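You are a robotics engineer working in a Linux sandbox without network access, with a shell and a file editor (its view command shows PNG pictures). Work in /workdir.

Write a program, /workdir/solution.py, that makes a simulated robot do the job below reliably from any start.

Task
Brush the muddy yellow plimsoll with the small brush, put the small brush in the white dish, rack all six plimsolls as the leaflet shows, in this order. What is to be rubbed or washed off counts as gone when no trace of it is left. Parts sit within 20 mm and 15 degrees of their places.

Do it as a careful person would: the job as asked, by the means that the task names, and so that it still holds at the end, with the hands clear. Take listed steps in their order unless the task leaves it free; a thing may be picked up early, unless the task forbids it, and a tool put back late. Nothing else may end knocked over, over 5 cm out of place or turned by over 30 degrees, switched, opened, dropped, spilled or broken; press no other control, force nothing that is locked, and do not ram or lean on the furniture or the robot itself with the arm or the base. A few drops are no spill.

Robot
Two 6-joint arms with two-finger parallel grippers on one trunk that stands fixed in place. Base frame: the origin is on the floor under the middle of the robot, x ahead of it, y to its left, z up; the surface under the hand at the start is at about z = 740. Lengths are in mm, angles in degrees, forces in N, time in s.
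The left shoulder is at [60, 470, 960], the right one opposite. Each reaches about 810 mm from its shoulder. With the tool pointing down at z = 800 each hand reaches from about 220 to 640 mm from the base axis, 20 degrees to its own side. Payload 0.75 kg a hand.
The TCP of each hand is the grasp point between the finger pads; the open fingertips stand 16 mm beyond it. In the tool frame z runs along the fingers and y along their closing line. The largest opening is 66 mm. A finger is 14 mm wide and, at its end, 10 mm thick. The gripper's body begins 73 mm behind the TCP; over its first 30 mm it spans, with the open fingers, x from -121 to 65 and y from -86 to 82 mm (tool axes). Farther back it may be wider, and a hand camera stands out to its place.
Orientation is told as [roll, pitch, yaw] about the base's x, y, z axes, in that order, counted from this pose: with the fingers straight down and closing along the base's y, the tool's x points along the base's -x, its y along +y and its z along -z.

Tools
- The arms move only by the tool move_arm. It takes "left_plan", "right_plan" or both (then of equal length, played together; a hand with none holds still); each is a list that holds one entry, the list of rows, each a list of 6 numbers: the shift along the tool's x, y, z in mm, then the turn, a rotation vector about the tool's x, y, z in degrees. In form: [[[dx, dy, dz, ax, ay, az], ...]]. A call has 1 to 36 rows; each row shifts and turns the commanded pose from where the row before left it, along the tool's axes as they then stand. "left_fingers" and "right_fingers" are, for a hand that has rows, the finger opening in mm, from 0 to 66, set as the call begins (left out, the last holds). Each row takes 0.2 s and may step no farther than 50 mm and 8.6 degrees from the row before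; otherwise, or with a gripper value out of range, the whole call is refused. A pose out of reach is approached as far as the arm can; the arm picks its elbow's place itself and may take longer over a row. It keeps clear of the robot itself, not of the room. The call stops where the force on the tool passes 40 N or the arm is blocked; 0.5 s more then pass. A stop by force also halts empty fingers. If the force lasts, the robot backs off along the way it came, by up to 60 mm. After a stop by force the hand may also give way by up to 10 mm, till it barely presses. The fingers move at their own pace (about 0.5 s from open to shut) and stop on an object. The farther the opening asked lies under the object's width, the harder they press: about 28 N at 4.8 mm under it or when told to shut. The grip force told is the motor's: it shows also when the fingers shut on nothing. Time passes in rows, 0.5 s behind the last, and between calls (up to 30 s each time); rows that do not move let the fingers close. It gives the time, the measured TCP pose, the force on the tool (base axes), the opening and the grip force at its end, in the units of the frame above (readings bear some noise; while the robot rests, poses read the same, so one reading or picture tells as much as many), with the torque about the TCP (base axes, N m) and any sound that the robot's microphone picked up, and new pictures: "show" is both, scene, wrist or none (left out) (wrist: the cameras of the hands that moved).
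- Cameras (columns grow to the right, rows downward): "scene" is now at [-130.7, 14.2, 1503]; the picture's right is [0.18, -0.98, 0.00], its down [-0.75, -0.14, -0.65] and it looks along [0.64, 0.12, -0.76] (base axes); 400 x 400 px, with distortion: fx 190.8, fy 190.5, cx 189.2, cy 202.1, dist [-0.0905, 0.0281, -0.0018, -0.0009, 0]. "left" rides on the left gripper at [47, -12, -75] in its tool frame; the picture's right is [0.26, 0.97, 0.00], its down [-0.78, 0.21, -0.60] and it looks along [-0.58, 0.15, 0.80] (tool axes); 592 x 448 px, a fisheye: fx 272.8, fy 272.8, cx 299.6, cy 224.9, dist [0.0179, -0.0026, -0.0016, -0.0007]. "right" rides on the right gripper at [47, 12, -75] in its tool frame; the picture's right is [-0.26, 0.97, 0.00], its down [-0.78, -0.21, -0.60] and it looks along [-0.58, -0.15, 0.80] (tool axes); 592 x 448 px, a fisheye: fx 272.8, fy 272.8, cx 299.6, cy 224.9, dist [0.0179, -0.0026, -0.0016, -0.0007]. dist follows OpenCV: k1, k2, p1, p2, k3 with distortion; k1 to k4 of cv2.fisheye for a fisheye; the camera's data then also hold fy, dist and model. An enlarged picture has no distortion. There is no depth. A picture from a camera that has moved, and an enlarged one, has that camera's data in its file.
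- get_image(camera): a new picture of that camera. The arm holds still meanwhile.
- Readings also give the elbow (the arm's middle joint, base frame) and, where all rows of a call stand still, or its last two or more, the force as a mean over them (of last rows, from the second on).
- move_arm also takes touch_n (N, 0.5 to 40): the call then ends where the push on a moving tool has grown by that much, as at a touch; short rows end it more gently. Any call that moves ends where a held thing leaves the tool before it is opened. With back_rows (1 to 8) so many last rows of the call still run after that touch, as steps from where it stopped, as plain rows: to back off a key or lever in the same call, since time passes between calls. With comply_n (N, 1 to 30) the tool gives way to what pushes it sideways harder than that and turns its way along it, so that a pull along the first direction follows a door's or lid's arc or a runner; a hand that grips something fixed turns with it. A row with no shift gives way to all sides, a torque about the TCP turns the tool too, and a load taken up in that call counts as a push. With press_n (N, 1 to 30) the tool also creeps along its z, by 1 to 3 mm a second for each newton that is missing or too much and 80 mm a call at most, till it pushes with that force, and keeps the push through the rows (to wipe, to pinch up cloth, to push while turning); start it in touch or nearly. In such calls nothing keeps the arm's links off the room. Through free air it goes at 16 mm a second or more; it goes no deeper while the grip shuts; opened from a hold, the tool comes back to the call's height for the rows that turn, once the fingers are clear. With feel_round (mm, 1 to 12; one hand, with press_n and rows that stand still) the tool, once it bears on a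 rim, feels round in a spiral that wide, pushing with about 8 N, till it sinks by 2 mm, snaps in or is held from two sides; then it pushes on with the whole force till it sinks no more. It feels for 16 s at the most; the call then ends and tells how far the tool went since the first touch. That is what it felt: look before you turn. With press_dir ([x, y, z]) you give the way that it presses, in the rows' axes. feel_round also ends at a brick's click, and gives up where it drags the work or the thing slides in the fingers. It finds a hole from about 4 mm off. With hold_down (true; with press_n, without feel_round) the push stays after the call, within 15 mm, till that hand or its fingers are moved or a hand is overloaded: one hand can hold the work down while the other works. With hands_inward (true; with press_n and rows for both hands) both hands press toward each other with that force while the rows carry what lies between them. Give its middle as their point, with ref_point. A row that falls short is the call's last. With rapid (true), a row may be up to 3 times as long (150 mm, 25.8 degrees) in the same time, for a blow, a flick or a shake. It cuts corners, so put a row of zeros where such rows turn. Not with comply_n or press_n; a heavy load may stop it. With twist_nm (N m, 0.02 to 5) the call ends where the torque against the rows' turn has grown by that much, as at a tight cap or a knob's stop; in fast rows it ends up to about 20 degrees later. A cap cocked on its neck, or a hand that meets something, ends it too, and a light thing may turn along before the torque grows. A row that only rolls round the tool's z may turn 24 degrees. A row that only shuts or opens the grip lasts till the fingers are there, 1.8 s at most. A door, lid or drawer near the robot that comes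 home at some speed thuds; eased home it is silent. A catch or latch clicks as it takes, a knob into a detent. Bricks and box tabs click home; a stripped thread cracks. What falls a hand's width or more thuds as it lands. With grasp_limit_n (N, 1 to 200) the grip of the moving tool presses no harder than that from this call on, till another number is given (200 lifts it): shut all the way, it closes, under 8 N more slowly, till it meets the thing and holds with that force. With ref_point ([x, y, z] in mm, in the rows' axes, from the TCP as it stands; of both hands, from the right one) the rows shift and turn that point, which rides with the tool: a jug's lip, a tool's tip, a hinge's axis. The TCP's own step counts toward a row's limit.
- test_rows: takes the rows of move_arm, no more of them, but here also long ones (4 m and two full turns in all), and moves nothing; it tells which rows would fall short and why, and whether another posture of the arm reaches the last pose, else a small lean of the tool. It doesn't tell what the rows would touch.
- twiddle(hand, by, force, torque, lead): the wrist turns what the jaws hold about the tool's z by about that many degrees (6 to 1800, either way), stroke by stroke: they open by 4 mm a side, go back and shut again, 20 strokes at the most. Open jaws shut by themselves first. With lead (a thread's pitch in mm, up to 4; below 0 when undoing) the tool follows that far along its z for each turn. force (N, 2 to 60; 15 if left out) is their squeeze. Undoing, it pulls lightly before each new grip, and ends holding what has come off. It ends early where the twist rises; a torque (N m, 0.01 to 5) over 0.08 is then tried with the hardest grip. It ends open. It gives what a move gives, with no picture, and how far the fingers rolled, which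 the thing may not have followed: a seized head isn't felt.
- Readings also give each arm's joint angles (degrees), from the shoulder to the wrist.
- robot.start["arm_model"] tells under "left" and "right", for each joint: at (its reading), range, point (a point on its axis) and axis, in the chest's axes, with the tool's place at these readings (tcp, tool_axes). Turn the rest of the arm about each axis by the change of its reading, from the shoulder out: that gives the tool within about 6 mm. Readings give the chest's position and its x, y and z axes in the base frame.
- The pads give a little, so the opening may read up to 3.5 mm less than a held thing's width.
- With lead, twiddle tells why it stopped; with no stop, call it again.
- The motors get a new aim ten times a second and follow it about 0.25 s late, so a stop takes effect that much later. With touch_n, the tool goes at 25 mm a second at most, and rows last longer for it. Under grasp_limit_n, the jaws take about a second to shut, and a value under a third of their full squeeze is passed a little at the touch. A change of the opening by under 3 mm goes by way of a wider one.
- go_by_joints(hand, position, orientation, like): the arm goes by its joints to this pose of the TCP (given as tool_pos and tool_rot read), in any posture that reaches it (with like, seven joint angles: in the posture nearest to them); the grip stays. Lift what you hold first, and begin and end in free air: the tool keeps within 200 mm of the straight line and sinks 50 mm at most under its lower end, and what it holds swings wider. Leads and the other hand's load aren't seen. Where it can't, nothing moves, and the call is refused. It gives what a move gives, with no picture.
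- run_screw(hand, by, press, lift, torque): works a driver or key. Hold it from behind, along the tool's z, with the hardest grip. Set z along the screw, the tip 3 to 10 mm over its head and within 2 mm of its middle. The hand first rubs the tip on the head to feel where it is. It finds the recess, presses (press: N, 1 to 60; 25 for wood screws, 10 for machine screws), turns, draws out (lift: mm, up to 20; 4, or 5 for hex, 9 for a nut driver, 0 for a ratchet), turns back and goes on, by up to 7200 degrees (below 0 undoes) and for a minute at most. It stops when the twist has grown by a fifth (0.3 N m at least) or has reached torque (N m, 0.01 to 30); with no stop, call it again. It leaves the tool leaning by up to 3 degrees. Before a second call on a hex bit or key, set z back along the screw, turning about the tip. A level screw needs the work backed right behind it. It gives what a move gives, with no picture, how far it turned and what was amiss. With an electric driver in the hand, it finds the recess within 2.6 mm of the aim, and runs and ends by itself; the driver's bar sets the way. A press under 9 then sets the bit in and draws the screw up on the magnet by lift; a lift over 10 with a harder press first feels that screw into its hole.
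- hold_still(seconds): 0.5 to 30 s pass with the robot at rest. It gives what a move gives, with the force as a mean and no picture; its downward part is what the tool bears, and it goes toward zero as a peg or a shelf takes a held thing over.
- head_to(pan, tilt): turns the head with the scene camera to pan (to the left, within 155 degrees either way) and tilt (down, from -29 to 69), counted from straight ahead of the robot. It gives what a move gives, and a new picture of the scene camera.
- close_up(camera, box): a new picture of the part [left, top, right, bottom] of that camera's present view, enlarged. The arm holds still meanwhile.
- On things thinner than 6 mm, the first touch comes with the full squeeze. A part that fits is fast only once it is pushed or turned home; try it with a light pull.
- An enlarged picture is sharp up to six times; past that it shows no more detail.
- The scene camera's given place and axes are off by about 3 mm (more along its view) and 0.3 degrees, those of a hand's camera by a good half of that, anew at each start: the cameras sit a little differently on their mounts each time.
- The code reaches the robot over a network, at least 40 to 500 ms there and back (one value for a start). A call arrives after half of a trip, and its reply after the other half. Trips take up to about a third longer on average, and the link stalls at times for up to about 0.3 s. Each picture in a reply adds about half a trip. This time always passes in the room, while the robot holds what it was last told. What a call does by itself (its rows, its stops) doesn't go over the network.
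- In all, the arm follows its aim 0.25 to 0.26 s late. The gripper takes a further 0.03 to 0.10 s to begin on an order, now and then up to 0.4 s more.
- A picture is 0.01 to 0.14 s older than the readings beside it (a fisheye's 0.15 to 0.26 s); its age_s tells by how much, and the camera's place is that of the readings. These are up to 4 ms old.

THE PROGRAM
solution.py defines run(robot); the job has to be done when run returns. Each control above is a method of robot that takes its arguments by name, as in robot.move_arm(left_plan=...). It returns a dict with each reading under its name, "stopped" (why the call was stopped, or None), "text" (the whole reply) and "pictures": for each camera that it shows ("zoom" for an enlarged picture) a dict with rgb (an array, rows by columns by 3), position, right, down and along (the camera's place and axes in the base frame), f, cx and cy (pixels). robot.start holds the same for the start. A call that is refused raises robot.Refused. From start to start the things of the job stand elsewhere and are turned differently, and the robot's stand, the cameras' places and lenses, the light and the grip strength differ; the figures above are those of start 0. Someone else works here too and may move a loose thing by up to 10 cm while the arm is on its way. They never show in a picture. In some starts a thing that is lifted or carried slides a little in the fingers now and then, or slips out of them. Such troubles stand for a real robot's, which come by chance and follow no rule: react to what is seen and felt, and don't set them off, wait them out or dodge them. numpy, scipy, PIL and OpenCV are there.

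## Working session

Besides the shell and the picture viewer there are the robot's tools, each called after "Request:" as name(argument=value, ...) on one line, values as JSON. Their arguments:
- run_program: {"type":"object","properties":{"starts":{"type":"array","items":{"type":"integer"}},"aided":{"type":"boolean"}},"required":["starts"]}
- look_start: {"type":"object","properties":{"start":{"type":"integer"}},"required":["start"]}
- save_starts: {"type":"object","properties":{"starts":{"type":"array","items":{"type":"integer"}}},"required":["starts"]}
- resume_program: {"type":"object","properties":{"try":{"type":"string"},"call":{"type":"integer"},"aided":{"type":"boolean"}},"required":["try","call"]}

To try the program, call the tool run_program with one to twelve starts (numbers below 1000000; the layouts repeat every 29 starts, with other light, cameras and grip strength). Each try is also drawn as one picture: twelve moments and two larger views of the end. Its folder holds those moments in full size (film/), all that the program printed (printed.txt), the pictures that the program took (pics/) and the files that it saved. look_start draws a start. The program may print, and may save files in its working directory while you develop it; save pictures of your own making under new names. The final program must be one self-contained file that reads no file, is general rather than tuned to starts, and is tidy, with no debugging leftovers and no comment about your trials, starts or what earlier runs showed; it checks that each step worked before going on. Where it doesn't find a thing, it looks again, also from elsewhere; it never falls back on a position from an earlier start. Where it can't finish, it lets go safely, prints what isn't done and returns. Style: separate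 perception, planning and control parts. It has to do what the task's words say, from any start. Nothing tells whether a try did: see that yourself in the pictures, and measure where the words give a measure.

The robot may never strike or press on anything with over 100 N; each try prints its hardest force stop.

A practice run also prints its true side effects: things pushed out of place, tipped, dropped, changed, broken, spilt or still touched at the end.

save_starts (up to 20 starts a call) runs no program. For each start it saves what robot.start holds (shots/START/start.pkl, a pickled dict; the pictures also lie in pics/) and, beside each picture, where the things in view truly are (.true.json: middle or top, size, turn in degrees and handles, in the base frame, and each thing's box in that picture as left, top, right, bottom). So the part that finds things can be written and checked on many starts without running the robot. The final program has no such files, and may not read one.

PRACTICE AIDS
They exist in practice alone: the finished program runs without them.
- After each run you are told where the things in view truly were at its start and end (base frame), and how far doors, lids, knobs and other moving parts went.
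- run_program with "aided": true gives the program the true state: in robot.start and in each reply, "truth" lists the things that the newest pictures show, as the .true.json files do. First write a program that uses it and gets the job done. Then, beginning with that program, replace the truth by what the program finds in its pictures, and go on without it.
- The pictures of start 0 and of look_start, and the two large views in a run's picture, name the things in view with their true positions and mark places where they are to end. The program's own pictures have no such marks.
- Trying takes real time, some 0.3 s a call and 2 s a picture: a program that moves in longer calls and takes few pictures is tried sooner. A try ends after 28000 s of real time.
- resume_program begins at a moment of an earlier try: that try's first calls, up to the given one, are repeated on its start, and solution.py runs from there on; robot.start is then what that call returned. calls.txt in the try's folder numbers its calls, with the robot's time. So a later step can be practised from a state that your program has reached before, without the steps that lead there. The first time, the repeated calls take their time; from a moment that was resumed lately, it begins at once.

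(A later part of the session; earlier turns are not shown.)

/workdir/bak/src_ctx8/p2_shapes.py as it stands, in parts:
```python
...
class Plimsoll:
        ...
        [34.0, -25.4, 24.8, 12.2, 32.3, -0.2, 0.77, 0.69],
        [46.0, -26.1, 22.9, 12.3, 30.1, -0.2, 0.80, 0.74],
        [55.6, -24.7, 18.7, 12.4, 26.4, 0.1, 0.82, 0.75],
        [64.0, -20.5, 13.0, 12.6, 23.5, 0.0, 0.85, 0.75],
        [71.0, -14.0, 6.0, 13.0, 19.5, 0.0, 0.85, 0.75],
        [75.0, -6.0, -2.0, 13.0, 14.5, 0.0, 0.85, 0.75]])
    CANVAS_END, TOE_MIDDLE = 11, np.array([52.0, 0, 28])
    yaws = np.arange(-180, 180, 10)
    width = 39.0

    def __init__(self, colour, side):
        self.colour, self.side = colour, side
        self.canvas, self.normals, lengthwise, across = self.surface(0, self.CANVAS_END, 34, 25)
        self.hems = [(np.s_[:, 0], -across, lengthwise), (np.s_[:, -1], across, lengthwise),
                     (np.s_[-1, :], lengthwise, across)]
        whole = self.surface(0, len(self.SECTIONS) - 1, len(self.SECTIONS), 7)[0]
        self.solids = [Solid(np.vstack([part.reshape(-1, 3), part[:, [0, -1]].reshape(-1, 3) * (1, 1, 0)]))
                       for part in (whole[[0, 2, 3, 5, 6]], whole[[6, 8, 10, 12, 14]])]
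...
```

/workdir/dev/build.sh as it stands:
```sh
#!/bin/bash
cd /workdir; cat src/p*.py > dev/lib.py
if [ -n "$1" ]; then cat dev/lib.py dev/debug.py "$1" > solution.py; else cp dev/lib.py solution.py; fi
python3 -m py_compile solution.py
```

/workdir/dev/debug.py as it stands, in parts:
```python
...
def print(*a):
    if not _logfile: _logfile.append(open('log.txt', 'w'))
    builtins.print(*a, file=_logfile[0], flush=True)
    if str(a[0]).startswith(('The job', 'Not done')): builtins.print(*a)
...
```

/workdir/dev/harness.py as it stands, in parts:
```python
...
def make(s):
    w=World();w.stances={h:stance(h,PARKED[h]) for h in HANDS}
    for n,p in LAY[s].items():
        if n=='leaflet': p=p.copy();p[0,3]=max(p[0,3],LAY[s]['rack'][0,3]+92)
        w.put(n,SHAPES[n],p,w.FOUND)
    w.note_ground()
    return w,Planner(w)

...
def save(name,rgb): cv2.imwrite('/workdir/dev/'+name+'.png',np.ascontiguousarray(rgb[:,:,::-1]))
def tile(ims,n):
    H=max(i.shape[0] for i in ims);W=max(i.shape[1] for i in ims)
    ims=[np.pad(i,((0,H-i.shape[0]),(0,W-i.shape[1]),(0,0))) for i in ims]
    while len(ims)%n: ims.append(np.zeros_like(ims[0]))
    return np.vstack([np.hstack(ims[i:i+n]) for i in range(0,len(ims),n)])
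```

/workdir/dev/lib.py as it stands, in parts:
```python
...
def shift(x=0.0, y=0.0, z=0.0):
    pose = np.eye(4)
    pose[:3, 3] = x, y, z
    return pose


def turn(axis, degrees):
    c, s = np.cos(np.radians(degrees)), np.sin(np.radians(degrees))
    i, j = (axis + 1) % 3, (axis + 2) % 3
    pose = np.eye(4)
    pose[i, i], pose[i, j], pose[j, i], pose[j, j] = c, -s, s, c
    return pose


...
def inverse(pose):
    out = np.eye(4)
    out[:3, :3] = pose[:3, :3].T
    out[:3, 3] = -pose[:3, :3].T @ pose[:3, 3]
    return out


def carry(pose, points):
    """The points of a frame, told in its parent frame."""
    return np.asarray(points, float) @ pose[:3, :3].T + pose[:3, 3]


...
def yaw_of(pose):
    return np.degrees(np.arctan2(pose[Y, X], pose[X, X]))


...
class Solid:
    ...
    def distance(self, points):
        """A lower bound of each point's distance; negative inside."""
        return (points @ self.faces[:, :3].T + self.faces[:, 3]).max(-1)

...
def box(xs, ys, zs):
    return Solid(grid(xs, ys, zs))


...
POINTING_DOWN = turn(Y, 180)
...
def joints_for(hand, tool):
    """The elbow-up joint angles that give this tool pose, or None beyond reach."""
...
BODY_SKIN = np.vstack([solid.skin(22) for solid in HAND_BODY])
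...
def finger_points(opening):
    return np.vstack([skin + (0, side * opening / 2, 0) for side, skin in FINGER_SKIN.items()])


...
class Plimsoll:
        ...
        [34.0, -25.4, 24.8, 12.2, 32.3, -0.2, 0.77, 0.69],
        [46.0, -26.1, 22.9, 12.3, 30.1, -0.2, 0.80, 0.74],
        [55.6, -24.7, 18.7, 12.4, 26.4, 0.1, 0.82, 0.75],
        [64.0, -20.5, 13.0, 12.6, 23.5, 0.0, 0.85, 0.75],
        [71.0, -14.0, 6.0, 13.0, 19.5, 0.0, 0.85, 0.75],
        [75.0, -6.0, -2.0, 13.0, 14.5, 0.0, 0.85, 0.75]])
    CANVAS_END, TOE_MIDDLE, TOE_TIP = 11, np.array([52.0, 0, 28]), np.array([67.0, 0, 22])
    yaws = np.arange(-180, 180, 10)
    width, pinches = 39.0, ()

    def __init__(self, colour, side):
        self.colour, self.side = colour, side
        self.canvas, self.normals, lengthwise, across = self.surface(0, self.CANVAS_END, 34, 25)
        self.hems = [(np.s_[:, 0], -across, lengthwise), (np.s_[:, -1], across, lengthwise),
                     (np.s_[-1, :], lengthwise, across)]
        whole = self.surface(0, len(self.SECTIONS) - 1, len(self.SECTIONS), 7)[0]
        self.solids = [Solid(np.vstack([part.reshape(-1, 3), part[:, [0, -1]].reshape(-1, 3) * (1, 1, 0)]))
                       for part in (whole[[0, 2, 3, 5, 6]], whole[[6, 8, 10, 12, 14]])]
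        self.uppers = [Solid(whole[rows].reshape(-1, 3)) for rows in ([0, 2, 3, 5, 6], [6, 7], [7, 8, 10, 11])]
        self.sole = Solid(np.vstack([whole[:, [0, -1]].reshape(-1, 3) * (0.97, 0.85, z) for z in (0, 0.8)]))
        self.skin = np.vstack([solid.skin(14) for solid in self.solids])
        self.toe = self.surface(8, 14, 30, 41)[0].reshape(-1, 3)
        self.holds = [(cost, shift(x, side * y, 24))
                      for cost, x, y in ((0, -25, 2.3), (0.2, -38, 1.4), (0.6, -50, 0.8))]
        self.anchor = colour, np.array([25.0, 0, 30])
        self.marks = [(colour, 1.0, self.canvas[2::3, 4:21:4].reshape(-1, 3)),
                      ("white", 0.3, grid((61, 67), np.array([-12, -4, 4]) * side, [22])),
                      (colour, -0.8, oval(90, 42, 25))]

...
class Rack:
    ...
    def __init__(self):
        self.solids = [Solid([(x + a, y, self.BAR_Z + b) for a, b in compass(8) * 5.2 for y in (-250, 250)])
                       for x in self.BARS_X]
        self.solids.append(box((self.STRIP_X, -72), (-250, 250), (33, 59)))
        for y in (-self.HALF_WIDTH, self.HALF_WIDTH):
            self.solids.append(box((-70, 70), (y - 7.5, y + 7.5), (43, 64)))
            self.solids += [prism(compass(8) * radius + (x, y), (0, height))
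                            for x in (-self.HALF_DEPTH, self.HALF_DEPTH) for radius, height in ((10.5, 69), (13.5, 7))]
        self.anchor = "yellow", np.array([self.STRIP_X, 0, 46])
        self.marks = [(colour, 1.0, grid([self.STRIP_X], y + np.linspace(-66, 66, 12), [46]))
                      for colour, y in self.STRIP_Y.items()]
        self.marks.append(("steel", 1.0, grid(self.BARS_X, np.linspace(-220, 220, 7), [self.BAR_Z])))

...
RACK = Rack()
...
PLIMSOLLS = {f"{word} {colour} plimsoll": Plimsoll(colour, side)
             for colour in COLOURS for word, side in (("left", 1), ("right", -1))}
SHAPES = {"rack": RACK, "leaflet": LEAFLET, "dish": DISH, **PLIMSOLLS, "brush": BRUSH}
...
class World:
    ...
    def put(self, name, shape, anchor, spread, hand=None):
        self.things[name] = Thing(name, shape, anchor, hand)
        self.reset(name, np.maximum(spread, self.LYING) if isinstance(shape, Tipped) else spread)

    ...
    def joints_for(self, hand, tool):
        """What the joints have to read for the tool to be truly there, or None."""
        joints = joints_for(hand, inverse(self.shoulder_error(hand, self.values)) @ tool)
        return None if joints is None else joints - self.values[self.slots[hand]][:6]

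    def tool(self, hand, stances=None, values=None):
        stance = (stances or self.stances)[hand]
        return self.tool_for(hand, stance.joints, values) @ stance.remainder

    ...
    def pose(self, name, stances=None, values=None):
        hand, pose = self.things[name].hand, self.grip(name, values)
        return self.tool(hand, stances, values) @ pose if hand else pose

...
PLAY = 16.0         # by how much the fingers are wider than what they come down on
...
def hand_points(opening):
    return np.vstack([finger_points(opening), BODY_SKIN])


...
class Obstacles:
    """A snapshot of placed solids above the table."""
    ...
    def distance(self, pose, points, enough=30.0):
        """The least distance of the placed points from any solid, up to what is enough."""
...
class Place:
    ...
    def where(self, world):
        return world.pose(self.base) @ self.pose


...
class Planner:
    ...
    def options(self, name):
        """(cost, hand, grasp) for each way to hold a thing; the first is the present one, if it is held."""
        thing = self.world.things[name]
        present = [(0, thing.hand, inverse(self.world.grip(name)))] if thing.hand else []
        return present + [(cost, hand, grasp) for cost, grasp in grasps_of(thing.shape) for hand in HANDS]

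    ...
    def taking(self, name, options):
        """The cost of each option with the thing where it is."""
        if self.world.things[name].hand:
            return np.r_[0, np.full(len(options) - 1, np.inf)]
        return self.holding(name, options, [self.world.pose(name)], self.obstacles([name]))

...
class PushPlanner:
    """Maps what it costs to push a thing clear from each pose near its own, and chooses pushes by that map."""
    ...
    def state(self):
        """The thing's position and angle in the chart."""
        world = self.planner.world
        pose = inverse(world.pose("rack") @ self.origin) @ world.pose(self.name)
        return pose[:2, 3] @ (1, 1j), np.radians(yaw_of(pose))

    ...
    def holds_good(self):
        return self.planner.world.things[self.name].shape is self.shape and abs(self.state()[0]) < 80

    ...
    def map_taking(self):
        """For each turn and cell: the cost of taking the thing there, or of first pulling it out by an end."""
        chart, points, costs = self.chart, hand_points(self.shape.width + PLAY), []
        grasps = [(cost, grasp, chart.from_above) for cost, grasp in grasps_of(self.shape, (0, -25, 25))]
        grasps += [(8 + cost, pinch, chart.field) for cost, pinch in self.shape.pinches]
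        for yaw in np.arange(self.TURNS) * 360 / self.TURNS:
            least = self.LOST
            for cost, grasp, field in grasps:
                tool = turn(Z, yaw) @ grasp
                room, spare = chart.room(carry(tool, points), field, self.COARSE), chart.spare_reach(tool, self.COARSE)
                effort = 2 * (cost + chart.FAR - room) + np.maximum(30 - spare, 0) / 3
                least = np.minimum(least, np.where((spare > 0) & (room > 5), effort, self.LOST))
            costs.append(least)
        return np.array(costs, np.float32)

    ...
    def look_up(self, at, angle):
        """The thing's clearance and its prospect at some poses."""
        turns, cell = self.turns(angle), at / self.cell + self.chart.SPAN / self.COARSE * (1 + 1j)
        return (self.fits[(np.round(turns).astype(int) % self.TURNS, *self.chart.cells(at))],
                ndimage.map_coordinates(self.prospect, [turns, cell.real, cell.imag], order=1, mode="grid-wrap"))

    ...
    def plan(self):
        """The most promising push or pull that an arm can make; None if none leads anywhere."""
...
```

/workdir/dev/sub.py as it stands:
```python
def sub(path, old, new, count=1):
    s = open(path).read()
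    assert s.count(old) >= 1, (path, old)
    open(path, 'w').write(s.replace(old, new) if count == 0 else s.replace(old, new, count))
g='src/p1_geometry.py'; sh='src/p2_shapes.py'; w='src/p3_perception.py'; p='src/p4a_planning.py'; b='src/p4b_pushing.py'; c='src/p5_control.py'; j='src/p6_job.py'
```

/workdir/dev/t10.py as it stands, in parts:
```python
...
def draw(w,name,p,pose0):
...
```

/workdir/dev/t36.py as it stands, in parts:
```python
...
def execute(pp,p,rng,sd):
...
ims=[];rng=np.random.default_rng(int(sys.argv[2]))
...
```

Request:
run_program(starts=[92], aided=true)

```text
start 92: the program ran to its end; ended at 143 s after 57 calls; force stops 0; side effects: none; picture: runs/044_start92/film.png
truly, at the start (base frame, mm): small brush middle [487.0, -112.0, 756.0], turned -8.0 degrees; muddy yellow plimsoll middle [376.0, 149.0, 763.0], turned 178.0 degrees; dish top [574.0, -268.0, 744.0], turned -69.0 degrees; left red plimsoll middle [336.0, -80.0, 763.0], turned 13.0 degrees; right red plimsoll middle [367.0, 401.0, 763.0], turned -176.0 degrees; right yellow plimsoll middle [493.0, 248.0, 763.0], turned 173.0 degrees; left blue plimsoll middle [368.0, 40.0, 763.0], turned 167.0 degrees; right blue plimsoll middle [401.0, 539.0, 763.0], turned 22.0 degrees
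truly, at the end (base frame, mm): small brush middle [487.0, -112.0, 756.0], turned -8.0 degrees; muddy yellow plimsoll middle [376.0, 149.0, 763.0], turned 178.0 degrees; dish top [574.0, -268.0, 744.0], turned -69.0 degrees; left red plimsoll middle [336.0, -80.0, 763.0], turned 13.0 degrees; right red plimsoll middle [367.0, 401.0, 763.0], turned -176.0 degrees; right yellow plimsoll middle [493.0, 248.0, 763.0], turned 173.0 degrees; left blue plimsoll middle [368.0, 40.0, 763.0], turned 167.0 degrees; right blue plimsoll middle [533.0, 536.0, 763.0], turned 91.0 degrees
The job: looked
```

```bash
cd /workdir && grep -E "^(AT|PLACED|trouble)" runs/044_start92/log.txt
```

```text
PLACED rbp [-2.3 -2.3 -1.   0.3 -0.2  0.1]
AT 440 (527,640,22 y-89 t180) [10.9, 4.2, -4.5] [533.0, 554.0, 763.0] None
AT 430 (525,631,22 y-89 t180) [12.4, 5.1, -4.0] [534.0, 549.0, 763.0] None
AT 420 (526,623,22 y-89 t180) [10.3, 4.9, -4.3] [534.0, 540.0, 763.0] None
AT 410 (524,618,22 y-89 t180) [11.6, 5.6, -4.8] [534.0, 536.0, 763.0] None
AT 400 (522,618,22 y-88 t180) [11.7, 8.3, -6.0] [533.0, 536.0, 764.0] None
```

```bash
cd /workdir && cat > dev/t54.py <<'EOF'
exec(open('dev/lib.py').read())
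np.set_printoptions(precision=1, suppress=True)
shoe=PLIMSOLLS['right yellow plimsoll']
obst=Obstacles([(np.eye(4),s) for s in RACK.solids])
R=shift(531,201,740)
def reach(tool):
    q=joints_for('left',R@tool); return None if q is None else q.round()
# toe push
for lean in (30,37,45,50,55,60):
  for flip in (0,180):
    t=turn(Y,-lean)@turn(Z,flip)@POINTING_DOWN
    f=carry(t,finger_points(14)); t=shift(z=4-f[:,2].min())@t
    P=hand_points(14); f=carry(t,finger_points(14)); front=f[f[:,2]<15,0].max()
    body=carry(t,BODY_SKIN)[:,2].min()
    x=-120
    while obst.distance(shift(x+1,170,0)@t,P)>1: x+=1
    print('lean',lean,'flip',flip,'tcp z',t[2,3].round(1),'tcp x',x,'front',(x+front).round(1),'heel',(x+front+148.6).round(1),'body',body.round(),reach(shift(x,170,0)@t))
for x in (80,90,100,110,115):
    print(x,[reach(shift(x,y,30)@turn(Z,0)@POINTING_DOWN) for y in (150,170,185)])
EOF
python3 dev/t54.py; sed -n 1,200p src/p3_perception.py | grep -n "def \|^class " ; grep -n "def " src/p3_perception.py | sed -n 14,80p
```

```text
lean 30 flip 0 tcp z 22.9 tcp x -86 front -74.5 heel 74.1 body 49.0 [  19.   24.  131. -114.   10.  131.]
lean 30 flip 180 tcp z 19.9 tcp x -91 front -74.3 heel 74.3 body 17.0 [  19.   24.  132. -118.   11.  -44.]
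lean 37 flip 0 tcp z 22.8 tcp x -85 front -72.2 heel 76.4 body 37.0 [  20.   26.  135. -141.   20.  160.]
lean 37 flip 180 tcp z 19.2 tcp x -89 front -71.4 heel 77.2 body -1.0 [  21.   26.  136. -143.   21.  -18.]
lean 45 flip 0 tcp z 22.4 tcp x -84 front -69.9 heel 78.7 body 24.0 [  22.   28.  138. -151.   33.  171.]
lean 45 flip 180 tcp z 18.1 tcp x -87 front -68.6 heel 80.0 body -21.0 [  22.   29.  139. -151.   34.   -8.]
lean 50 flip 0 tcp z 21.9 tcp x -83 front -68.2 heel 80.4 body 15.0 [  23.   31.  140. -153.   41.  174.]
lean 50 flip 180 tcp z 17.3 tcp x -85 front -66.3 heel 82.3 body -33.0 [  23.   32.  140. -154.   42.   -5.]
lean 55 flip 0 tcp z 21.4 tcp x -82 front -67.9 heel 80.7 body 6.0 [  24.   34.  140. -155.   50.  177.]
lean 55 flip 180 tcp z 16.5 tcp x -84 front -68.4 heel 80.2 body -45.0 [  24.   35.  140. -155.   51.   -2.]
lean 60 flip 0 tcp z 20.7 tcp x -81 front -66.3 heel 82.3 body -2.0 [  25.   38.  141. -155.   59.  179.]
lean 60 flip 180 tcp z 15.5 tcp x -82 front -65.9 heel 82.7 body -56.0 [  25.   39.  140. -155.   60.   -0.]
80 [array([12., 57., 54., -0., 69., 12.]), array([10., 56., 56., -0., 68., 10.]), array([ 9., 55., 57., -0., 68.,  9.])]
90 [array([12., 59., 49., -0., 72., 12.]), array([10., 58., 51., -0., 71., 10.]), array([ 9., 57., 52., -0., 70.,  9.])]
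100 [array([12., 62., 43., -0., 75., 12.]), array([10., 61., 45., -0., 74., 10.]), array([ 8., 60., 47., -0., 73.,  8.])]
110 [array([12., 66., 35., -0., 79., 12.]), array([10., 65., 38., -0., 77., 10.]), array([ 8., 64., 40., -0., 77.,  8.])]
115 [array([11., 69., 30., -0., 82., 11.]), array([10., 67., 34., -0., 80., 10.]), array([ 8., 66., 36., -0., 79.,  8.])]
9:def ramp(value, low, high):
13:def tints_of(rgb, table):
31:def sample(image, pixels, outside=0):
39:def pose_read(reply, hand):
45:class Stance:
48:    def __init__(self, reply, hand):
59:class View:
62:    def __init__(self, camera, picture, stances):
72:    def pixels(self, points):
84:    def cover(self, parts):
99:    def find_edges(self, tint, points, outward, along, radius):
117:    def score(self, marks, poses):
134:class Thing:
143:class Fit:
149:    def share(self, name):
153:    def shows(self, name, least=0.55, points=22):
156:    def lacks(self, name):
160:class World:
175:    def __init__(self):
184:    def reset(self, name, spread):
192:    def put(self, name, shape, anchor, spread, hand=None):
196:    def note_ground(self):
175:    def __init__(self):
184:    def reset(self, name, spread):
192:    def put(self, name, shape, anchor, spread, hand=None):
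196:    def note_ground(self):
202:    def supposing(self, name, shape, pose, spread=FOUND, hand=None):
211:    def loosen(self, name, spread):
215:    def forget(self, name, fallen=False):
222:    def stands(self, name):
233:    def held_by(self, hand):
238:    def shoulder_error(self, hand, values):
241:    def tool_for(self, hand, joints, values=None):
246:    def joints_for(self, hand, tool):
251:    def tool(self, hand, stances=None, values=None):
255:    def grip(self, name, values=None):
259:    def pose(self, name, stances=None, values=None):
263:    def camera(self, view, values=None):
273:    def solids(self, names, stances=None, values=None):
277:    def arm_solids(self, hand, stances=None):
282:    def view(self, camera, picture):
294:    def unhidden(self, view, points, names):
301:    def table_colour(self, view):
313:    def seen_from(self, view, names, values):
317:    def match(self, view, name, values, radius, solids):
333:    def fit(self, view, names, radii, start=None):
367:    def accept(self, fit):
370:    def observe(self, view, radii=(10, 7, 5, 4), start=None):
387:    def calibrate(self, view):
406:    def guesses(self, view, name, shape, level, overlap=12, count=5):
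437:    def try_at(self, view, name, shape, pose, spread=UNKNOWN, hand=None):
443:    def try_in_all(self, views, name, shape, pose, spread):
451:    def revisit(self, view, name, radii):
458:    def likeness(self, views, shape, poses):
464:    def leaning_guesses(self, views, name, shape, count=5):
478:    def others(self, name):
481:    def over_rack(self, pose):
485:    def vacant(self, name, shape, pose, overlap):
493:    def places_for(self, view, name, shape, overlap=12):
498:    def search(self, view, name, least):
510:    def search_fallen(self, views, name):
533:    def search_near(self, view, name, least):
559:    def follow(self, view, name):
568:    def mud(self, view, name):
```

```bash
cd /workdir && cat dev/t48.py; cat dev/harness.py; sed -n 160,262p src/p3_perception.py
```

```text
# closed loop with noise, many seeds on one map:  t48.py OUT NSEEDS LAYOUT [K=V ...]
src=open('/workdir/dev/t36.py').read()
exec(src[:src.index('ims=[];rng')].replace("s,e=back@p.start,back@p.end","s,e=back@p.start,back@p.end"))
import copy
for kv in sys.argv[4:]:
    k,v=kv.split('=');setattr(PushPlanner,k,eval(v))
a=sys.argv[3];s=int(a.rstrip('ybm'));ims=[]
name={'y':'right yellow plimsoll','b':'right blue plimsoll','m':'left yellow plimsoll'}.get(a[-1],'brush')
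w,pl=make(s);pose0=w.pose(name)
for _ in range(2):
    cl=pl.clearing_leg(name)
    if cl and s in (3,8): w.put(cl[0],SHAPES[cl[0]],cl[1].place.where(w),w.FOUND)
t0=time.time();pp=PushPlanner(pl,name);print('map time',round(time.time()-t0),flush=True)
res=[]
for seed in range(int(sys.argv[2])):
    rng=np.random.default_rng(seed);tr=[]
    w.put(name,SHAPES[name],pose0@flat(*rng.normal(size=2)*1.5,0,rng.normal()*1.5),w.FOUND)
    for k in range(14):
        c=pl.taking(name,pl.options(name)).min()
        if c<5 or abs(pp.state()[0])>110: break
        P=pp.plan()
        p=P and types.SimpleNamespace(hand=P.hand,opening=P.opening,start=P.start.where(w),end=P.end.where(w),outcome=P.outcome.where(w))
        tr.append(f'{pp.look_up(*[np.array([x]) for x in pp.state()])[1][0]:.0f}>{P and round(P.prospect)}')
        if len(ims)<28:
            im=draw(w,name,p,pose0);cv2.putText(im,f'{seed} {k} '+(f'{p.hand} o{p.opening} z{(p.start[:3,2]).round(2)}' if p else ''),(3,14),0,.45,(0,0,0));ims.append(cv2.resize(im,None,fx=.45,fy=.45,interpolation=cv2.INTER_AREA))
        if not p: break
        w.put(name,SHAPES[name],p.outcome if P.pinch else execute(pp,p,rng,2.0),w.FOUND);tr[-1]+='P'*P.pinch
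    print(a,seed,'pushes',k,'taking',round(c,1),' '.join(tr),flush=True)
save(sys.argv[1],tile(ims,7))
import sys,time,pickle,json; sys.path.insert(0,'/workdir/dev')
exec(open('/workdir/dev/lib.py').read())
np.set_printoptions(precision=1,suppress=True,linewidth=190)
LAY=pickle.load(open('/workdir/dev/layouts.pkl','rb'))
def stance(hand,tool,opening=66):
    s=Stance.__new__(Stance);s.tool=tool;s.joints=joints_for(hand,tool);s.opening=opening;s.remainder=np.eye(4);return s
def make(s):
    w=World();w.stances={h:stance(h,PARKED[h]) for h in HANDS}
    for n,p in LAY[s].items():
        if n=='leaflet': p=p.copy();p[0,3]=max(p[0,3],LAY[s]['rack'][0,3]+92)
        w.put(n,SHAPES[n],p,w.FOUND)
    w.note_ground()
    return w,Planner(w)

import glob
def rundir(run, start=None):
    return sorted(glob.glob(f'/workdir/runs/{run:03d}_start{"*" if start is None else start}'))[0]
def load(run, tag, start=None):
    st=pickle.load(open(f"{rundir(run,start)}/{tag if isinstance(tag,str) else 'obs%03d'%tag}.pkl",'rb'))
    def S(d):
        s=Stance.__new__(Stance);s.__dict__.update(d);return s
    w=World();w.values,w.spread,w.slots=st['values'],st['spread'],st['slots']
    w.things={n:Thing(n,SHAPES[n],a,h) for n,(a,h) in st['things'].items()}
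    for n,k in st.get('lies',{}).items(): w.things[n].shape=TIPPED[n][k]
    w.stances={h:S(d) for h,d in st['stances'].items()}
    v=None
    if 'view' in st:
        v=View.__new__(View);v.__dict__.update(st['view']);v.stances={h:S(d) for h,d in st['view_stances'].items()}
        v.rgb=cv2.imdecode(st['rgb'],1);v.covered=cv2.imdecode(st['covered'],0).astype(np.float32);v.tints=tints_of(v.rgb,w.table_colour(v))
    return w,v
def overlay(world, view, scale=2, names=None):
    im = cv2.resize(view.rgb, None, fx=scale, fy=scale)
    for name in names or world.things:
        local = world.seen_from(view, [name], world.values)[0]
        for tint, p, o, a in world.things[name].shape.edges(inverse(local)[:3, 3]):
            q = carry(local, p)
            for uv in view.pixels(q[unit(q)[:, 2] > 0.2]):
                cv2.circle(im, tuple(np.clip(np.round((uv + .5) * scale - .5), -999, 9999).astype(int)), 1, (0, 255, 0), -1)
    return im
def save(name,rgb): cv2.imwrite('/workdir/dev/'+name+'.png',np.ascontiguousarray(rgb[:,:,::-1]))
def tile(ims,n):
    H=max(i.shape[0] for i in ims);W=max(i.shape[1] for i in ims)
    ims=[np.pad(i,((0,H-i.shape[0]),(0,W-i.shape[1]),(0,0))) for i in ims]
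    while len(ims)%n: ims.append(np.zeros_like(ims[0]))
    return np.vstack([np.hstack(ims[i:i+n]) for i in range(0,len(ims),n)])
class World:
    """A Kalman filter over the things' poses, the scene camera's mount and the arms' errors.

    An arm has 18 values: joint offsets, the pose of its shoulder and of its camera's mount.
    """

    ARM_SPREAD = [1, 0.7, 0.7, 3, 3, 2] + [9, 6, 4, 0.5, 0.5, 0.5] + [1.7, 1.7, 1.5, 0.2, 0.2, 0.2]
    SCENE_SPREAD = [3, 3, 5, 0.35, 0.35, 0.35]
    JITTER = [0.5, 0.5, 0.5, 0.12, 0.12, 0.12]
    UNKNOWN, FOUND, LET_GO = [15, 15, 0.4, 0.3, 0.3, 12], [4, 4, 0.6, 0.5, 0.5, 4], [4, 4, 2, 1, 1, 4]
    IN_HAND, NUDGED, SHOVED = [5, 1.5, 5, 3, 8, 3], [2.5, 2.5, 0, 0, 0, 2.5], [7, 7, 0, 0, 0, 6]
    DRIFT, SLIDE, LYING = [0.3, 0.3, 0, 0, 0, 0.3], [2, 0.3, 2, 0.7, 4, 0.7], [0, 0, 2, 4, 4, 0]
    FALLEN, ASKEW = [12, 12, 12, 14, 14, 12], [5, 5, 5, 3, 3, 3]
    SCATTER = np.random.default_rng(0).normal(size=(250, 6)) * FALLEN

    def __init__(self):
        self.values, self.spread = np.zeros(0), np.zeros((0, 0))
        self.slots, self.things, self.stances = {}, {}, {}
        self.ground, self.mounts, self.last_seen, self.fallen = None, {}, {}, set()
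        self.reset("jitter", self.JITTER)
        self.reset("scene", self.SCENE_SPREAD)
        for hand in HANDS:
            self.reset(hand, self.ARM_SPREAD)

    def reset(self, name, spread):
        if name not in self.slots:
            self.slots[name] = np.arange(len(spread)) + len(self.values)
            self.values, self.spread = np.pad(self.values, (0, len(spread))), np.pad(self.spread, (0, len(spread)))
        slot = self.slots[name]
        self.values[slot] = self.spread[slot] = self.spread[:, slot] = 0
        self.spread[slot, slot] = np.square(spread)

    def put(self, name, shape, anchor, spread, hand=None):
        self.things[name] = Thing(name, shape, anchor, hand)
        self.reset(name, np.maximum(spread, self.LYING) if isinstance(shape, Tipped) else spread)

    def note_ground(self):
        """The table, which stands square to the robot, is known to reach as far as things stand on it."""
        corners = np.vstack([carry(pose, solid.corners) for pose, solid in self.solids(self.things)])
        self.ground = box(*np.c_[corners.min(0), corners.max(0)][:2], (0, 2 * TABLE_Z))

    @contextmanager
    def supposing(self, name, shape, pose, spread=FOUND, hand=None):
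        """Let a thing be somewhere for a moment, to try a guess or to plan ahead."""
        saved = self.values.copy(), self.spread.copy(), dict(self.slots), dict(self.things)
        self.put(name, shape, pose, spread, hand)
        try:
            yield
        finally:
            self.values, self.spread, self.slots, self.things = saved

    def loosen(self, name, spread):
        """The thing may have moved by about so much."""
        self.spread[self.slots[name], self.slots[name]] += np.square(spread)

    def forget(self, name, fallen=False):
        """A thing is no longer where it was; one that may have fallen can lie in any way."""
        if name in TIPPED and (fallen or not self.stands(name)):
            self.fallen.add(name)
        self.last_seen[name] = self.pose(name)[:3, 3]
        del self.things[name]

    def stands(self, name):
        """Whether a thing is held upright or stands level; a shoe that has fallen into the dish does not."""
        thing, pose = self.things[name], self.pose(name)
        if thing.hand or thing.shape is not SHAPES[name]:
            return thing.shape is SHAPES[name]
        if name in PLIMSOLLS and "dish" in self.things:
            footprint = carry(inverse(self.pose("dish")) @ pose, thing.shape.skin) * (1, 1, 0)
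            if DISH.solids[0].distance(footprint + (0, 0, 1)).min() < 0 and pose[Z, 3] > TABLE_Z + 3:
                return False
        return tilt_of(pose) < 9

    def held_by(self, hand):
        return next((name for name, thing in self.things.items() if thing.hand == hand), None)

    # ---- poses

    def shoulder_error(self, hand, values):
        return nudge(SHOULDER[hand], values[self.slots[hand]][6:12]) @ inverse(SHOULDER[hand])

    def tool_for(self, hand, joints, values=None):
        """Where the tool truly is when the joints read so."""
        values = self.values if values is None else values
        return self.shoulder_error(hand, values) @ tool_at(hand, joints + values[self.slots[hand]][:6])

    def joints_for(self, hand, tool):
        """What the joints have to read for the tool to be truly there, or None."""
        joints = joints_for(hand, inverse(self.shoulder_error(hand, self.values)) @ tool)
        return None if joints is None else joints - self.values[self.slots[hand]][:6]

    def tool(self, hand, stances=None, values=None):
        stance = (stances or self.stances)[hand]
        return self.tool_for(hand, stance.joints, values) @ stance.remainder

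    def grip(self, name, values=None):
        """A thing's pose in its parent frame: the tool's while held, else the base's."""
        return nudge(self.things[name].anchor, (self.values if values is None else values)[self.slots[name]])

    def pose(self, name, stances=None, values=None):
        hand, pose = self.things[name].hand, self.grip(name, values)
        return self.tool(hand, stances, values) @ pose if hand else pose
```

```bash
cd /workdir && cat dev/t36.py; sed -n 400,578p src/p3_perception.py
```

```text
# closed loop with noise
exec(open('/workdir/dev/harness.py').read())
import types
src=open('/workdir/dev/t10.py').read()
exec(src[src.index('def draw'):src.index('ims=[]')])
def execute(pp,p,rng,sd):
    w=pp.planner.world;fr=w.pose('rack')@pp.origin; back=inverse(fr); s,e=back@p.start,back@p.end
    k=[i for i,(t,o) in enumerate(pp.attitudes) if o==p.opening and abs(t[2,3]-s[2,3])<.1 and abs(t[:3,:3]-s[:3,:3]).max()<1e-3][0]
    a=s[0,3]+1j*s[1,3];bb=e[0,3]+1j*e[1,3];err=(rng.normal(size=2)@(1,1j))*sd
    way=np.array([(bb-a)/abs(bb-a)]);at,an=(np.array([x]) for x in pp.state())
    sl=Slider(pp.shape);sl.FRICTION=rng.uniform(0,.35);sl.gyration*=rng.uniform(.85,1.1);least=min(pp.look_up(at,an)[0][0],0)
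    FEET=[(carry(back@w.pose('rack'),np.c_[compass(16)*13.5+(x,y),np.zeros(16)])[:,:2]@(1,1j)) for x in (-74,74) for y in (-255.3,255.3)]
    for h in np.linspace(a,bb,int(abs(bb-a)))+err:
        at0,an0=at,an
        for f in (0,1): at,an=sl.yielded(pp.tips[k,f][None]+h,way,at,an)
        if pp.look_up(at,an)[0][0]<least+3:
            for it in range(12):
                for ob in FEET+[pp.tips[k,0]+h,pp.tips[k,1]+h]: at,an=sl.yielded(ob[None],(at-ob.mean())/abs(at-ob.mean()),at,an)
            if pp.look_up(at,an)[0][0]<least-3: at,an=at0,an0;break
    return fr@flat(at[0].real,at[0].imag,0,np.degrees(an[0]))
ims=[];rng=np.random.default_rng(int(sys.argv[2]))
for a in sys.argv[3:]:
    s=int(a.rstrip('ybm'))
    name={'y':'right yellow plimsoll','b':'right blue plimsoll','m':'left yellow plimsoll'}.get(a[-1],'brush')
    w,pl=make(s);pose0=w.pose(name);pp=None
    if 'n' in sys.argv[1]: [w.forget(n) for n in PLIMSOLLS if n!=name]
    for k in range(20):
        c=pl.taking(name,pl.options(name)).min()
        if c<5: break
        t0=time.time();pp=pp if pp and pp.holds_good() else PushPlanner(pl,name);t1=time.time();P=pp.plan()
        p=P and types.SimpleNamespace(hand=P.hand,opening=P.opening,start=P.start.where(w),end=P.end.where(w),outcome=P.outcome.where(w))
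        print(f'  {a} {k} prospect {pp.look_up(*[np.array([x]) for x in pp.state()])[1][0]:.0f} -> {P and round(P.prospect)} times {t1-t0:.0f} {time.time()-t1:.0f}',end=' ',flush=True)
        cl=None if P and P.prospect<50 else pl.clearing_leg(name)
        if cl: pp=None;print('    clear',cl[0],cl[1].hand,cl[1].place.where(w)[:2,3]);w.put(cl[0],SHAPES[cl[0]],cl[1].place.where(w),w.FOUND);continue
        im=draw(w,name,p,pose0);cv2.putText(im,f'{a} {k} '+(f'{p.hand} o{p.opening} z{(p.start[:3,2]).round(2)}' if p else ''),(3,14),0,.45,(0,0,0));ims.append(cv2.resize(im,None,fx=.55,fy=.55,interpolation=cv2.INTER_AREA))
        if not p: break
        ob=pl.obstacles([name]);Q=np.vstack([FINGERS[sd].skin(3)+(0,sd*p.opening/2,0) for sd in (1,-1)]+[BODY_SKIN])
        print(f"room down {min(ob.distance(raised(p.start,h),Q) for h in range(0,70,2)):.1f} along {min(ob.distance(blend(p.start,p.end,h),Q) for h in np.linspace(0,1,20)):.1f}",flush=True)
        w.put(name,SHAPES[name],p.outcome if P.pinch else execute(pp,p,rng,2.0),w.FOUND)
    print(a,'pushes',k,'taking',round(c,1),flush=True)
    save(sys.argv[1],tile(ims,7))
            return False
        self.observe(view, (5, 4), trial.values)
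        return True

    # ---- searching

    def guesses(self, view, name, shape, level, overlap=12, count=5):
        """The likeliest poses of a shape in the free room on a level."""
        tint, anchor = shape.anchor
        camera = self.camera(view)
        to_camera = inverse(camera)
        xs, ys = np.meshgrid(np.arange(120, 1000, 6.0), np.arange(-700, 850, 6.0))
        spots = np.c_[xs.ravel(), ys.ravel(), np.full(xs.size, level + anchor[Z])]
        strength = sample(cv2.dilate(view.tints[tint], np.ones((3, 3))), view.pixels(carry(to_camera, spots)))
        spots = spots[(strength > 0.45) & (unit(camera[:3, 3] - spots)[:, Z] > 0.4)]
        spots = self.unhidden(view, spots, self.others(name))
        spots = spots[::len(spots) // 2000 + 1]
        poses, scores = [], []
        for yaw in shape.yaws if len(spots) else ():
            turned = np.tile(turn(Z, yaw), (len(spots), 1, 1))
            turned[:, :3, 3] += spots - carry(turn(Z, yaw), anchor)
            poses.append(turned)
            scores.append(view.score(shape.marks, to_camera @ turned))
        if not poses:
            return []
        poses, scores, best = np.concatenate(poses), np.concatenate(scores), []
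        for _ in range(12 * count):
            pose = poses[np.argmax(scores)]
            if len(best) == count or scores.max() < 0.15:
                break
            free = self.vacant(name, shape, pose, overlap)
            best += [pose] * free
            near = np.linalg.norm(poses[:, :3, 3] - pose[:3, 3], axis=1) < (25 if free else 10)
            alike = poses[:, :3, X] @ pose[:3, X]
            scores[near & ((abs(alike) if isinstance(shape, Slab) else alike) > 0.5)] = 0
        return best

    def try_at(self, view, name, shape, pose, spread=UNKNOWN, hand=None):
        """The pose that a thing settles to from a guess, and its Fit; changes nothing."""
        with self.supposing(name, shape, pose, spread, hand):
            fit = self.fit(view, [name], (14, 10, 7, 5, 4))
            return self.grip(name, fit.values), fit

    def try_in_all(self, views, name, shape, pose, spread):
        """The same from several pictures together; the Fit counts the points in them all."""
        for radius in (14, 14, 10, 7, 5, 4):
            with self.supposing(name, shape, pose, spread):
                fits = [self.revisit(view, name, [radius]) for view in views]
                pose = self.grip(name)
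        return pose, replace(fits[-1], counts={name: np.sum([fit.counts[name] for fit in fits], axis=0)})

    def revisit(self, view, name, radii):
        """Take in what an earlier picture shows of one thing."""
        self.reset("jitter", self.JITTER)
        fit = self.fit(view, [name], radii)
        self.accept(fit)
        return fit

    def likeness(self, views, shape, poses):
        """How well several pictures bear out a shape's marks at each pose, less a cost for being in the table."""
        sunk = TABLE_Z - (poses[:, Z, :3] @ shape.skin.T).min(1) - poses[:, Z, 3]
        return (np.mean([view.score(shape.marks, inverse(self.camera(view)) @ poses) for view in views], axis=0)
                - np.maximum(sunk - 3, 0) / 50)

    def leaning_guesses(self, views, name, shape, count=5):
        """The likeliest poses of a shape that may lean any way, scattered round the level ones."""
        rough, best = [], []
        for pose in (pose for view in views for pose in self.places_for(view, name, shape, 30)):
            for size in (1.2, 0.7, 0.4):
                poses = np.array([pose] + [nudge(pose, step * size) for step in self.SCATTER])
                scores = self.likeness(views, shape, poses)
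                pose = poses[np.argmax(scores)]
            rough.append((scores.max(), pose))
        for _, pose in sorted(rough, key=lambda entry: -entry[0]):
            if self.vacant(name, shape, pose, 18) and all(np.dot(gap(pose, taken), (1, 0.5)) > 16 for taken in best):
                best.append(pose)
        return best[:count]

    def others(self, name):
        return [key for key in self.things if key != name]

    def over_rack(self, pose):
        return "rack" in self.things and (
            abs((inverse(self.pose("rack")) @ pose)[:2, 3]) < (RACK.HALF_DEPTH + 10, RACK.HALF_WIDTH + 10)).all()

    def vacant(self, name, shape, pose, overlap):
        """Whether a thing can rest there: not in mid-air, and not where another known thing is."""
        points = carry(pose, np.vstack([np.vstack([solid.middle, solid.corners]) for solid in shape.solids]))
        if points[:, Z].min() > TABLE_Z + RACK.TOP / 2 + 10 and not self.over_rack(pose):
            return False
        return all(solid.distance(carry(inverse(place), points)).min() > -overlap
                   for place, solid in self.solids(self.others(name)))

    def places_for(self, view, name, shape, overlap=12):
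        """The likeliest poses of a shape on the table and, for what can be carried, on the rack."""
        return [pose for level in (LEVELS if name in TIPPED else [TABLE_Z])
                for pose in self.guesses(view, name, shape, level, overlap)]

    def search(self, view, name, least):
        """Seek an upright thing all over a picture; enters it if that share of its outline is borne out."""
        to_camera, shape, found = inverse(self.camera(view)), SHAPES[name], []
        for guess in self.places_for(view, name, shape):
            pose, fit = self.try_at(view, name, shape, guess)
            if fit.shows(name, least, 32) and self.vacant(name, shape, pose, 7):
                found.append((fit.share(name) + view.score(shape.marks, to_camera @ [pose])[0] / 3, pose))
        if found:
            self.put(name, shape, max(found, key=lambda entry: entry[0])[1], self.FOUND)
            self.accept(self.fit(view, [name], (5, 4)))
        return bool(found)

    def search_fallen(self, views, name):
        """Seek a thing that may lean on another, or lie on its side or its back, in several pictures together."""
        found = []
        for shape in [SHAPES[name], *TIPPED[name]]:
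            for guess in self.leaning_guesses(views, name, shape):
                free, fit = self.try_in_all(views, name, shape, guess, self.FALLEN)
                trials = [(free, fit, self.ASKEW, -0.06)]
                for level in LEVELS:
                    if tilt_of(free) < 18 and abs(free[Z, 3] - level) < 10:
                        pose = flat(*free[:2, 3], level, yaw_of(free))
                        trials.append((*self.try_in_all(views, name, shape, pose, self.FOUND), self.FOUND, 0))
                for pose, fit, spread, doubt in trials:
                    likeness = self.likeness(views, shape, pose[None])[0]
                    if (fit.shows(name, 0.66, 70) and likeness > 0.25 and tilt_of(pose) < 55
                            and self.vacant(name, shape, pose, 9)):
                        merit = fit.share(name) + likeness / 4 + doubt - tilt_of(pose) / 600
                        found.append((merit, shape, pose, spread))
        if found:
            self.put(name, *max(found, key=lambda entry: entry[0])[1:])
            self.fallen.discard(name)
            for view in views:
                self.revisit(view, name, (5, 4))

    def search_near(self, view, name, least):
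        """Seek a thing that has been shoved along the table, or has slid or swung between the fingers.

        Little of a held thing shows, so a long slide has to be borne out better than a short one.
        """
        thing, grip, best = self.things[name], self.grip(name), None
        if thing.hand:
            moves = grid(np.arange(-30, 31, 6), (-6, 0, 6, 12), np.arange(-84, 85, 7))
            poses = np.array([shift(x, 0, z) @ turn(Y, swing) @ grip for x, z, swing in moves])
            parent, spread = self.tool(thing.hand), self.IN_HAND
        else:
            moves = grid(np.arange(-42, 43, 6), np.arange(-42, 43, 6), np.arange(-40, 41, 8))
            poses = np.array([shift(x, y) @ grip @ turn(Z, yaw) for x, y, yaw in moves])
            parent, spread = np.eye(4), self.FOUND
        scores = view.score(thing.shape.marks, inverse(self.camera(view)) @ parent @ poses)
        for _ in range(6):
            k = np.argmax(scores)
            scores[np.linalg.norm(moves - moves[k], axis=1) < 13] = -np.inf
            pose, fit = self.try_at(view, name, thing.shape, poses[k], spread, thing.hand)
            doubt = min(gap(grip, pose)[0] / 170, 0.12) if thing.hand else 0
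            if fit.shows(name, least + doubt):
                best, least = pose, fit.share(name) - doubt
        if best is not None:
            self.put(name, thing.shape, best, spread, thing.hand)
        return best is not None

    def follow(self, view, name):
        """Take in a picture, and seek a thing round about if it fits poorly where it was thought to be."""
        fit = self.observe(view)
        if fit.share(name) < 0.74 and self.search_near(view, name, max(fit.share(name) + 0.13, 0.62)):
            fit = self.observe(view)
        return fit

    # ---- mud

    def mud(self, view, name):
        """How blotchy a shoe's white toe cap is, beyond smooth shading: 1 can just be told from clean."""
        shoe = self.things[name].shape
        x, y = np.meshgrid(np.arange(52, 72, 0.25), np.arange(-22, 22, 0.25))
        points = np.stack([x, y, griddata(shoe.toe[:, :2], shoe.toe[:, Z], (x, y), fill_value=13)], -1)
        toe = sample(view.rgb[..., 1], view.pixels(carry(self.seen_from(view, [name], self.values)[0], points)))
        cap = (x > 58) & (np.hypot(x - 54, y + 3 * shoe.side) < 13)
        light, x, y = np.log(cv2.GaussianBlur(toe.astype(np.float32), (0, 0), 2.5) + 4)[cap], x[cap] - 60, y[cap]
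        shading = np.c_[np.ones_like(x), x, y, x * x, x * y, y * y]
        return np.std(light - shading @ np.linalg.lstsq(shading, light, rcond=None)[0]) / 0.022
```

```bash
cd /workdir && sed -n '/def draw/,/^ims=/p' dev/t10.py; python3 - <<'EOF'
exec(open('dev/sub.py').read())
sub(sh, "    width, pinches = 39.0, ()\n", "    width = 39.0\n")
sub(sh, """        self.anchor = colour, np.array([25.0, 0, 30])
""", """        self.pinches = [(cost, shift(x, side * 0.8, 26) @ turn(Y, lean) @ turn(Z, flip) @ POINTING_DOWN)
                        for cost, x in ((0, -50), (3, -58)) for lean in (0, 15, 30) for flip in (0, 180)]
        self.anchor = colour, np.array([25.0, 0, 30])
""")
sub(b, """        chart, points, costs = self.chart, hand_points(self.shape.width + PLAY), []
""", """        chart, points, costs = self.chart, hand_points(self.shape.width + PLAY), []
        spots = carry(self.origin, chart.stations[::self.COARSE, ::self.COARSE])
""")
sub(b, """                least = np.minimum(least, np.where((spare > 0) & (room > 5), effort, self.LOST))
""", """                caged = RACK.cage.distance(spots + tool[:3, 3]) < 0
                least = np.minimum(least, np.where((spare > 0) & (room > 5) & ~caged, effort, self.LOST))
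""")
sub(sh, """        self.anchor = "yellow", np.array([self.STRIP_X, 0, 46])
""", """        self.cage = box((-70, 80), (-self.HALF_WIDTH, self.HALF_WIDTH), (-20, 50))    # reached only between the bars
        self.anchor = "yellow", np.array([self.STRIP_X, 0, 46])
""")
EOF
./dev/build.sh; cat > dev/t55.py <<'EOF'
# layout 5 closed loop: t55.py OUT SEED [K=V]
src=open('/workdir/dev/t36.py').read()
exec(src[:src.index('ims=[];rng')])
for kv in sys.argv[3:]:
    k,v=kv.split('=');setattr(PushPlanner,k,eval(v))
name='right yellow plimsoll';ims=[]
w,pl=make(5);pose0=w.pose(name);print('leaflet',w.pose('leaflet')[:2,3],'rack',w.pose('rack')[:2,3])
rng=np.random.default_rng(int(sys.argv[2]));pp=None
for k in range(16):
    c=pl.taking(name,pl.options(name)).min()
    t0=time.time();pp=pp if pp and pp.holds_good() else PushPlanner(pl,name);t1=time.time()
    P=pp.plan();r=inverse(w.pose('rack'))@w.pose(name)
    print(k,r[:2,3],round(yaw_of(r)),'taking',round(c,1),f'prospect {pp.look_up(*[np.array([x]) for x in pp.state()])[1][0]:.0f} -> {P and round(P.prospect)} times {t1-t0:.0f} {time.time()-t1:.0f}',P and (P.pinch,P.opening,P.start.pose[:3,3],P.end.pose[:3,3],P.start.pose[:3,2]),flush=True)
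    p=P and types.SimpleNamespace(hand=P.hand,opening=P.opening,start=P.start.where(w),end=P.end.where(w),outcome=P.outcome.where(w))
    im=draw(w,name,p,pose0);cv2.putText(im,f'{k} '+(f'{p.hand} o{p.opening} z{(p.start[:3,2]).round(2)}' if p else ''),(3,14),0,.45,(0,0,0));ims.append(cv2.resize(im,None,fx=.55,fy=.55,interpolation=cv2.INTER_AREA))
    save(sys.argv[1],tile(ims,6))
    if not p or r[0,3]>80: break
    w.put(name,SHAPES[name],p.outcome if P.pinch else execute(pp,p,rng,2.0),w.FOUND)
EOF
OMP_NUM_THREADS=1 timeout 550 python3 dev/t55.py m 0
```

```text
def draw(w,name,p,pose0):
    S=1.6;c=pose0[:2,3]
    im=np.full((400,440,3),255,np.uint8)
    def px(q): return np.c_[220-(q[:,1]-c[1])*S,200-(q[:,0]-c[0])*S].astype(np.int32)
    for n in w.things:
        for q,so in w.solids([n]): cv2.polylines(im,[cv2.convexHull(px(carry(q,so.corners)))],True,(200,100,0) if n==name else (90,90,90),1)
    if p:
        for so in w.things[name].shape.solids: cv2.polylines(im,[cv2.convexHull(px(carry(p.outcome,so.corners)))],True,(0,160,0),1)
        for t,col in ((p.start,(0,0,255)),(p.end,(255,0,255))):
            for f in np.split(carry(t,finger_points(p.opening)),2):
                for h,th in ((31,2),(64,1)):
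                    if (f[:,2]<740+h).sum()>2: cv2.polylines(im,[cv2.convexHull(px(f[f[:,2]<740+h]))],True,col,th)
    return im
ims=[]
leaflet [734.  92.] rack [532. 200.]
0 [-39.  48.] 173 taking inf prospect 169 -> 147 times 59 4 (False, 0, array([-130. ,   50. ,   35.6]), array([-91.2,  66.1,  35.6]), array([ 0.5,  0.3, -0.8]))
1 [-6.  49.6] 164 taking inf prospect 145 -> 113 times 0 0 (False, 52, array([-72.,  18.,  31.]), array([-72., 102.,  31.]), array([ 0.,  0., -1.]))
2 [ 11.1 103.7] 135 taking inf prospect 119 -> 78 times 0 0 (False, 52, array([-74., 176.,  31.]), array([-74.,  92.,  31.]), array([ 0.,  0., -1.]))
3 [34.8 62.2] 172 taking inf prospect 68 -> 46 times 0 1 (False, 52, array([40., 16., 31.]), array([40., 85., 31.]), array([-0., -0., -1.]))
4 [ 31.7 123.2] 179 taking inf prospect 47 -> 37 times 72 2 (False, 52, array([-72., 160.,  31.]), array([-72., 106.,  31.]), array([ 0.,  0., -1.]))
5 [ 41.5 115.1] -170 taking inf prospect 37 -> 20 times 0 1 (False, 52, array([40., 68., 31.]), array([ 40., 128.,  31.]), array([ 0.,  0., -1.]))
6 [ 43.6 165.2] 179 taking 3.8 prospect 20 -> 11 times 0 1 (True, 55.0, array([101.6, 165.4,  26. ]), array([121.6, 165.2,  26. ]), array([ 0.3, -0. , -1. ]))
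7 [ 63.6 165. ] 179 taking 0.4 prospect 11 -> 15 times 0 3 (True, 55.0, array([113.6, 165.3,  26. ]), array([133.6, 165.1,  26. ]), array([ 0.3, -0. , -1. ]))
8 [ 83.6 164.8] 179 taking 0.2 prospect 15 -> 11 times 0 3 (False, 16, array([174. , 182. ,  37.4]), array([162. , 182. ,  37.4]), array([ 0.5,  0.3, -0.8]))
```

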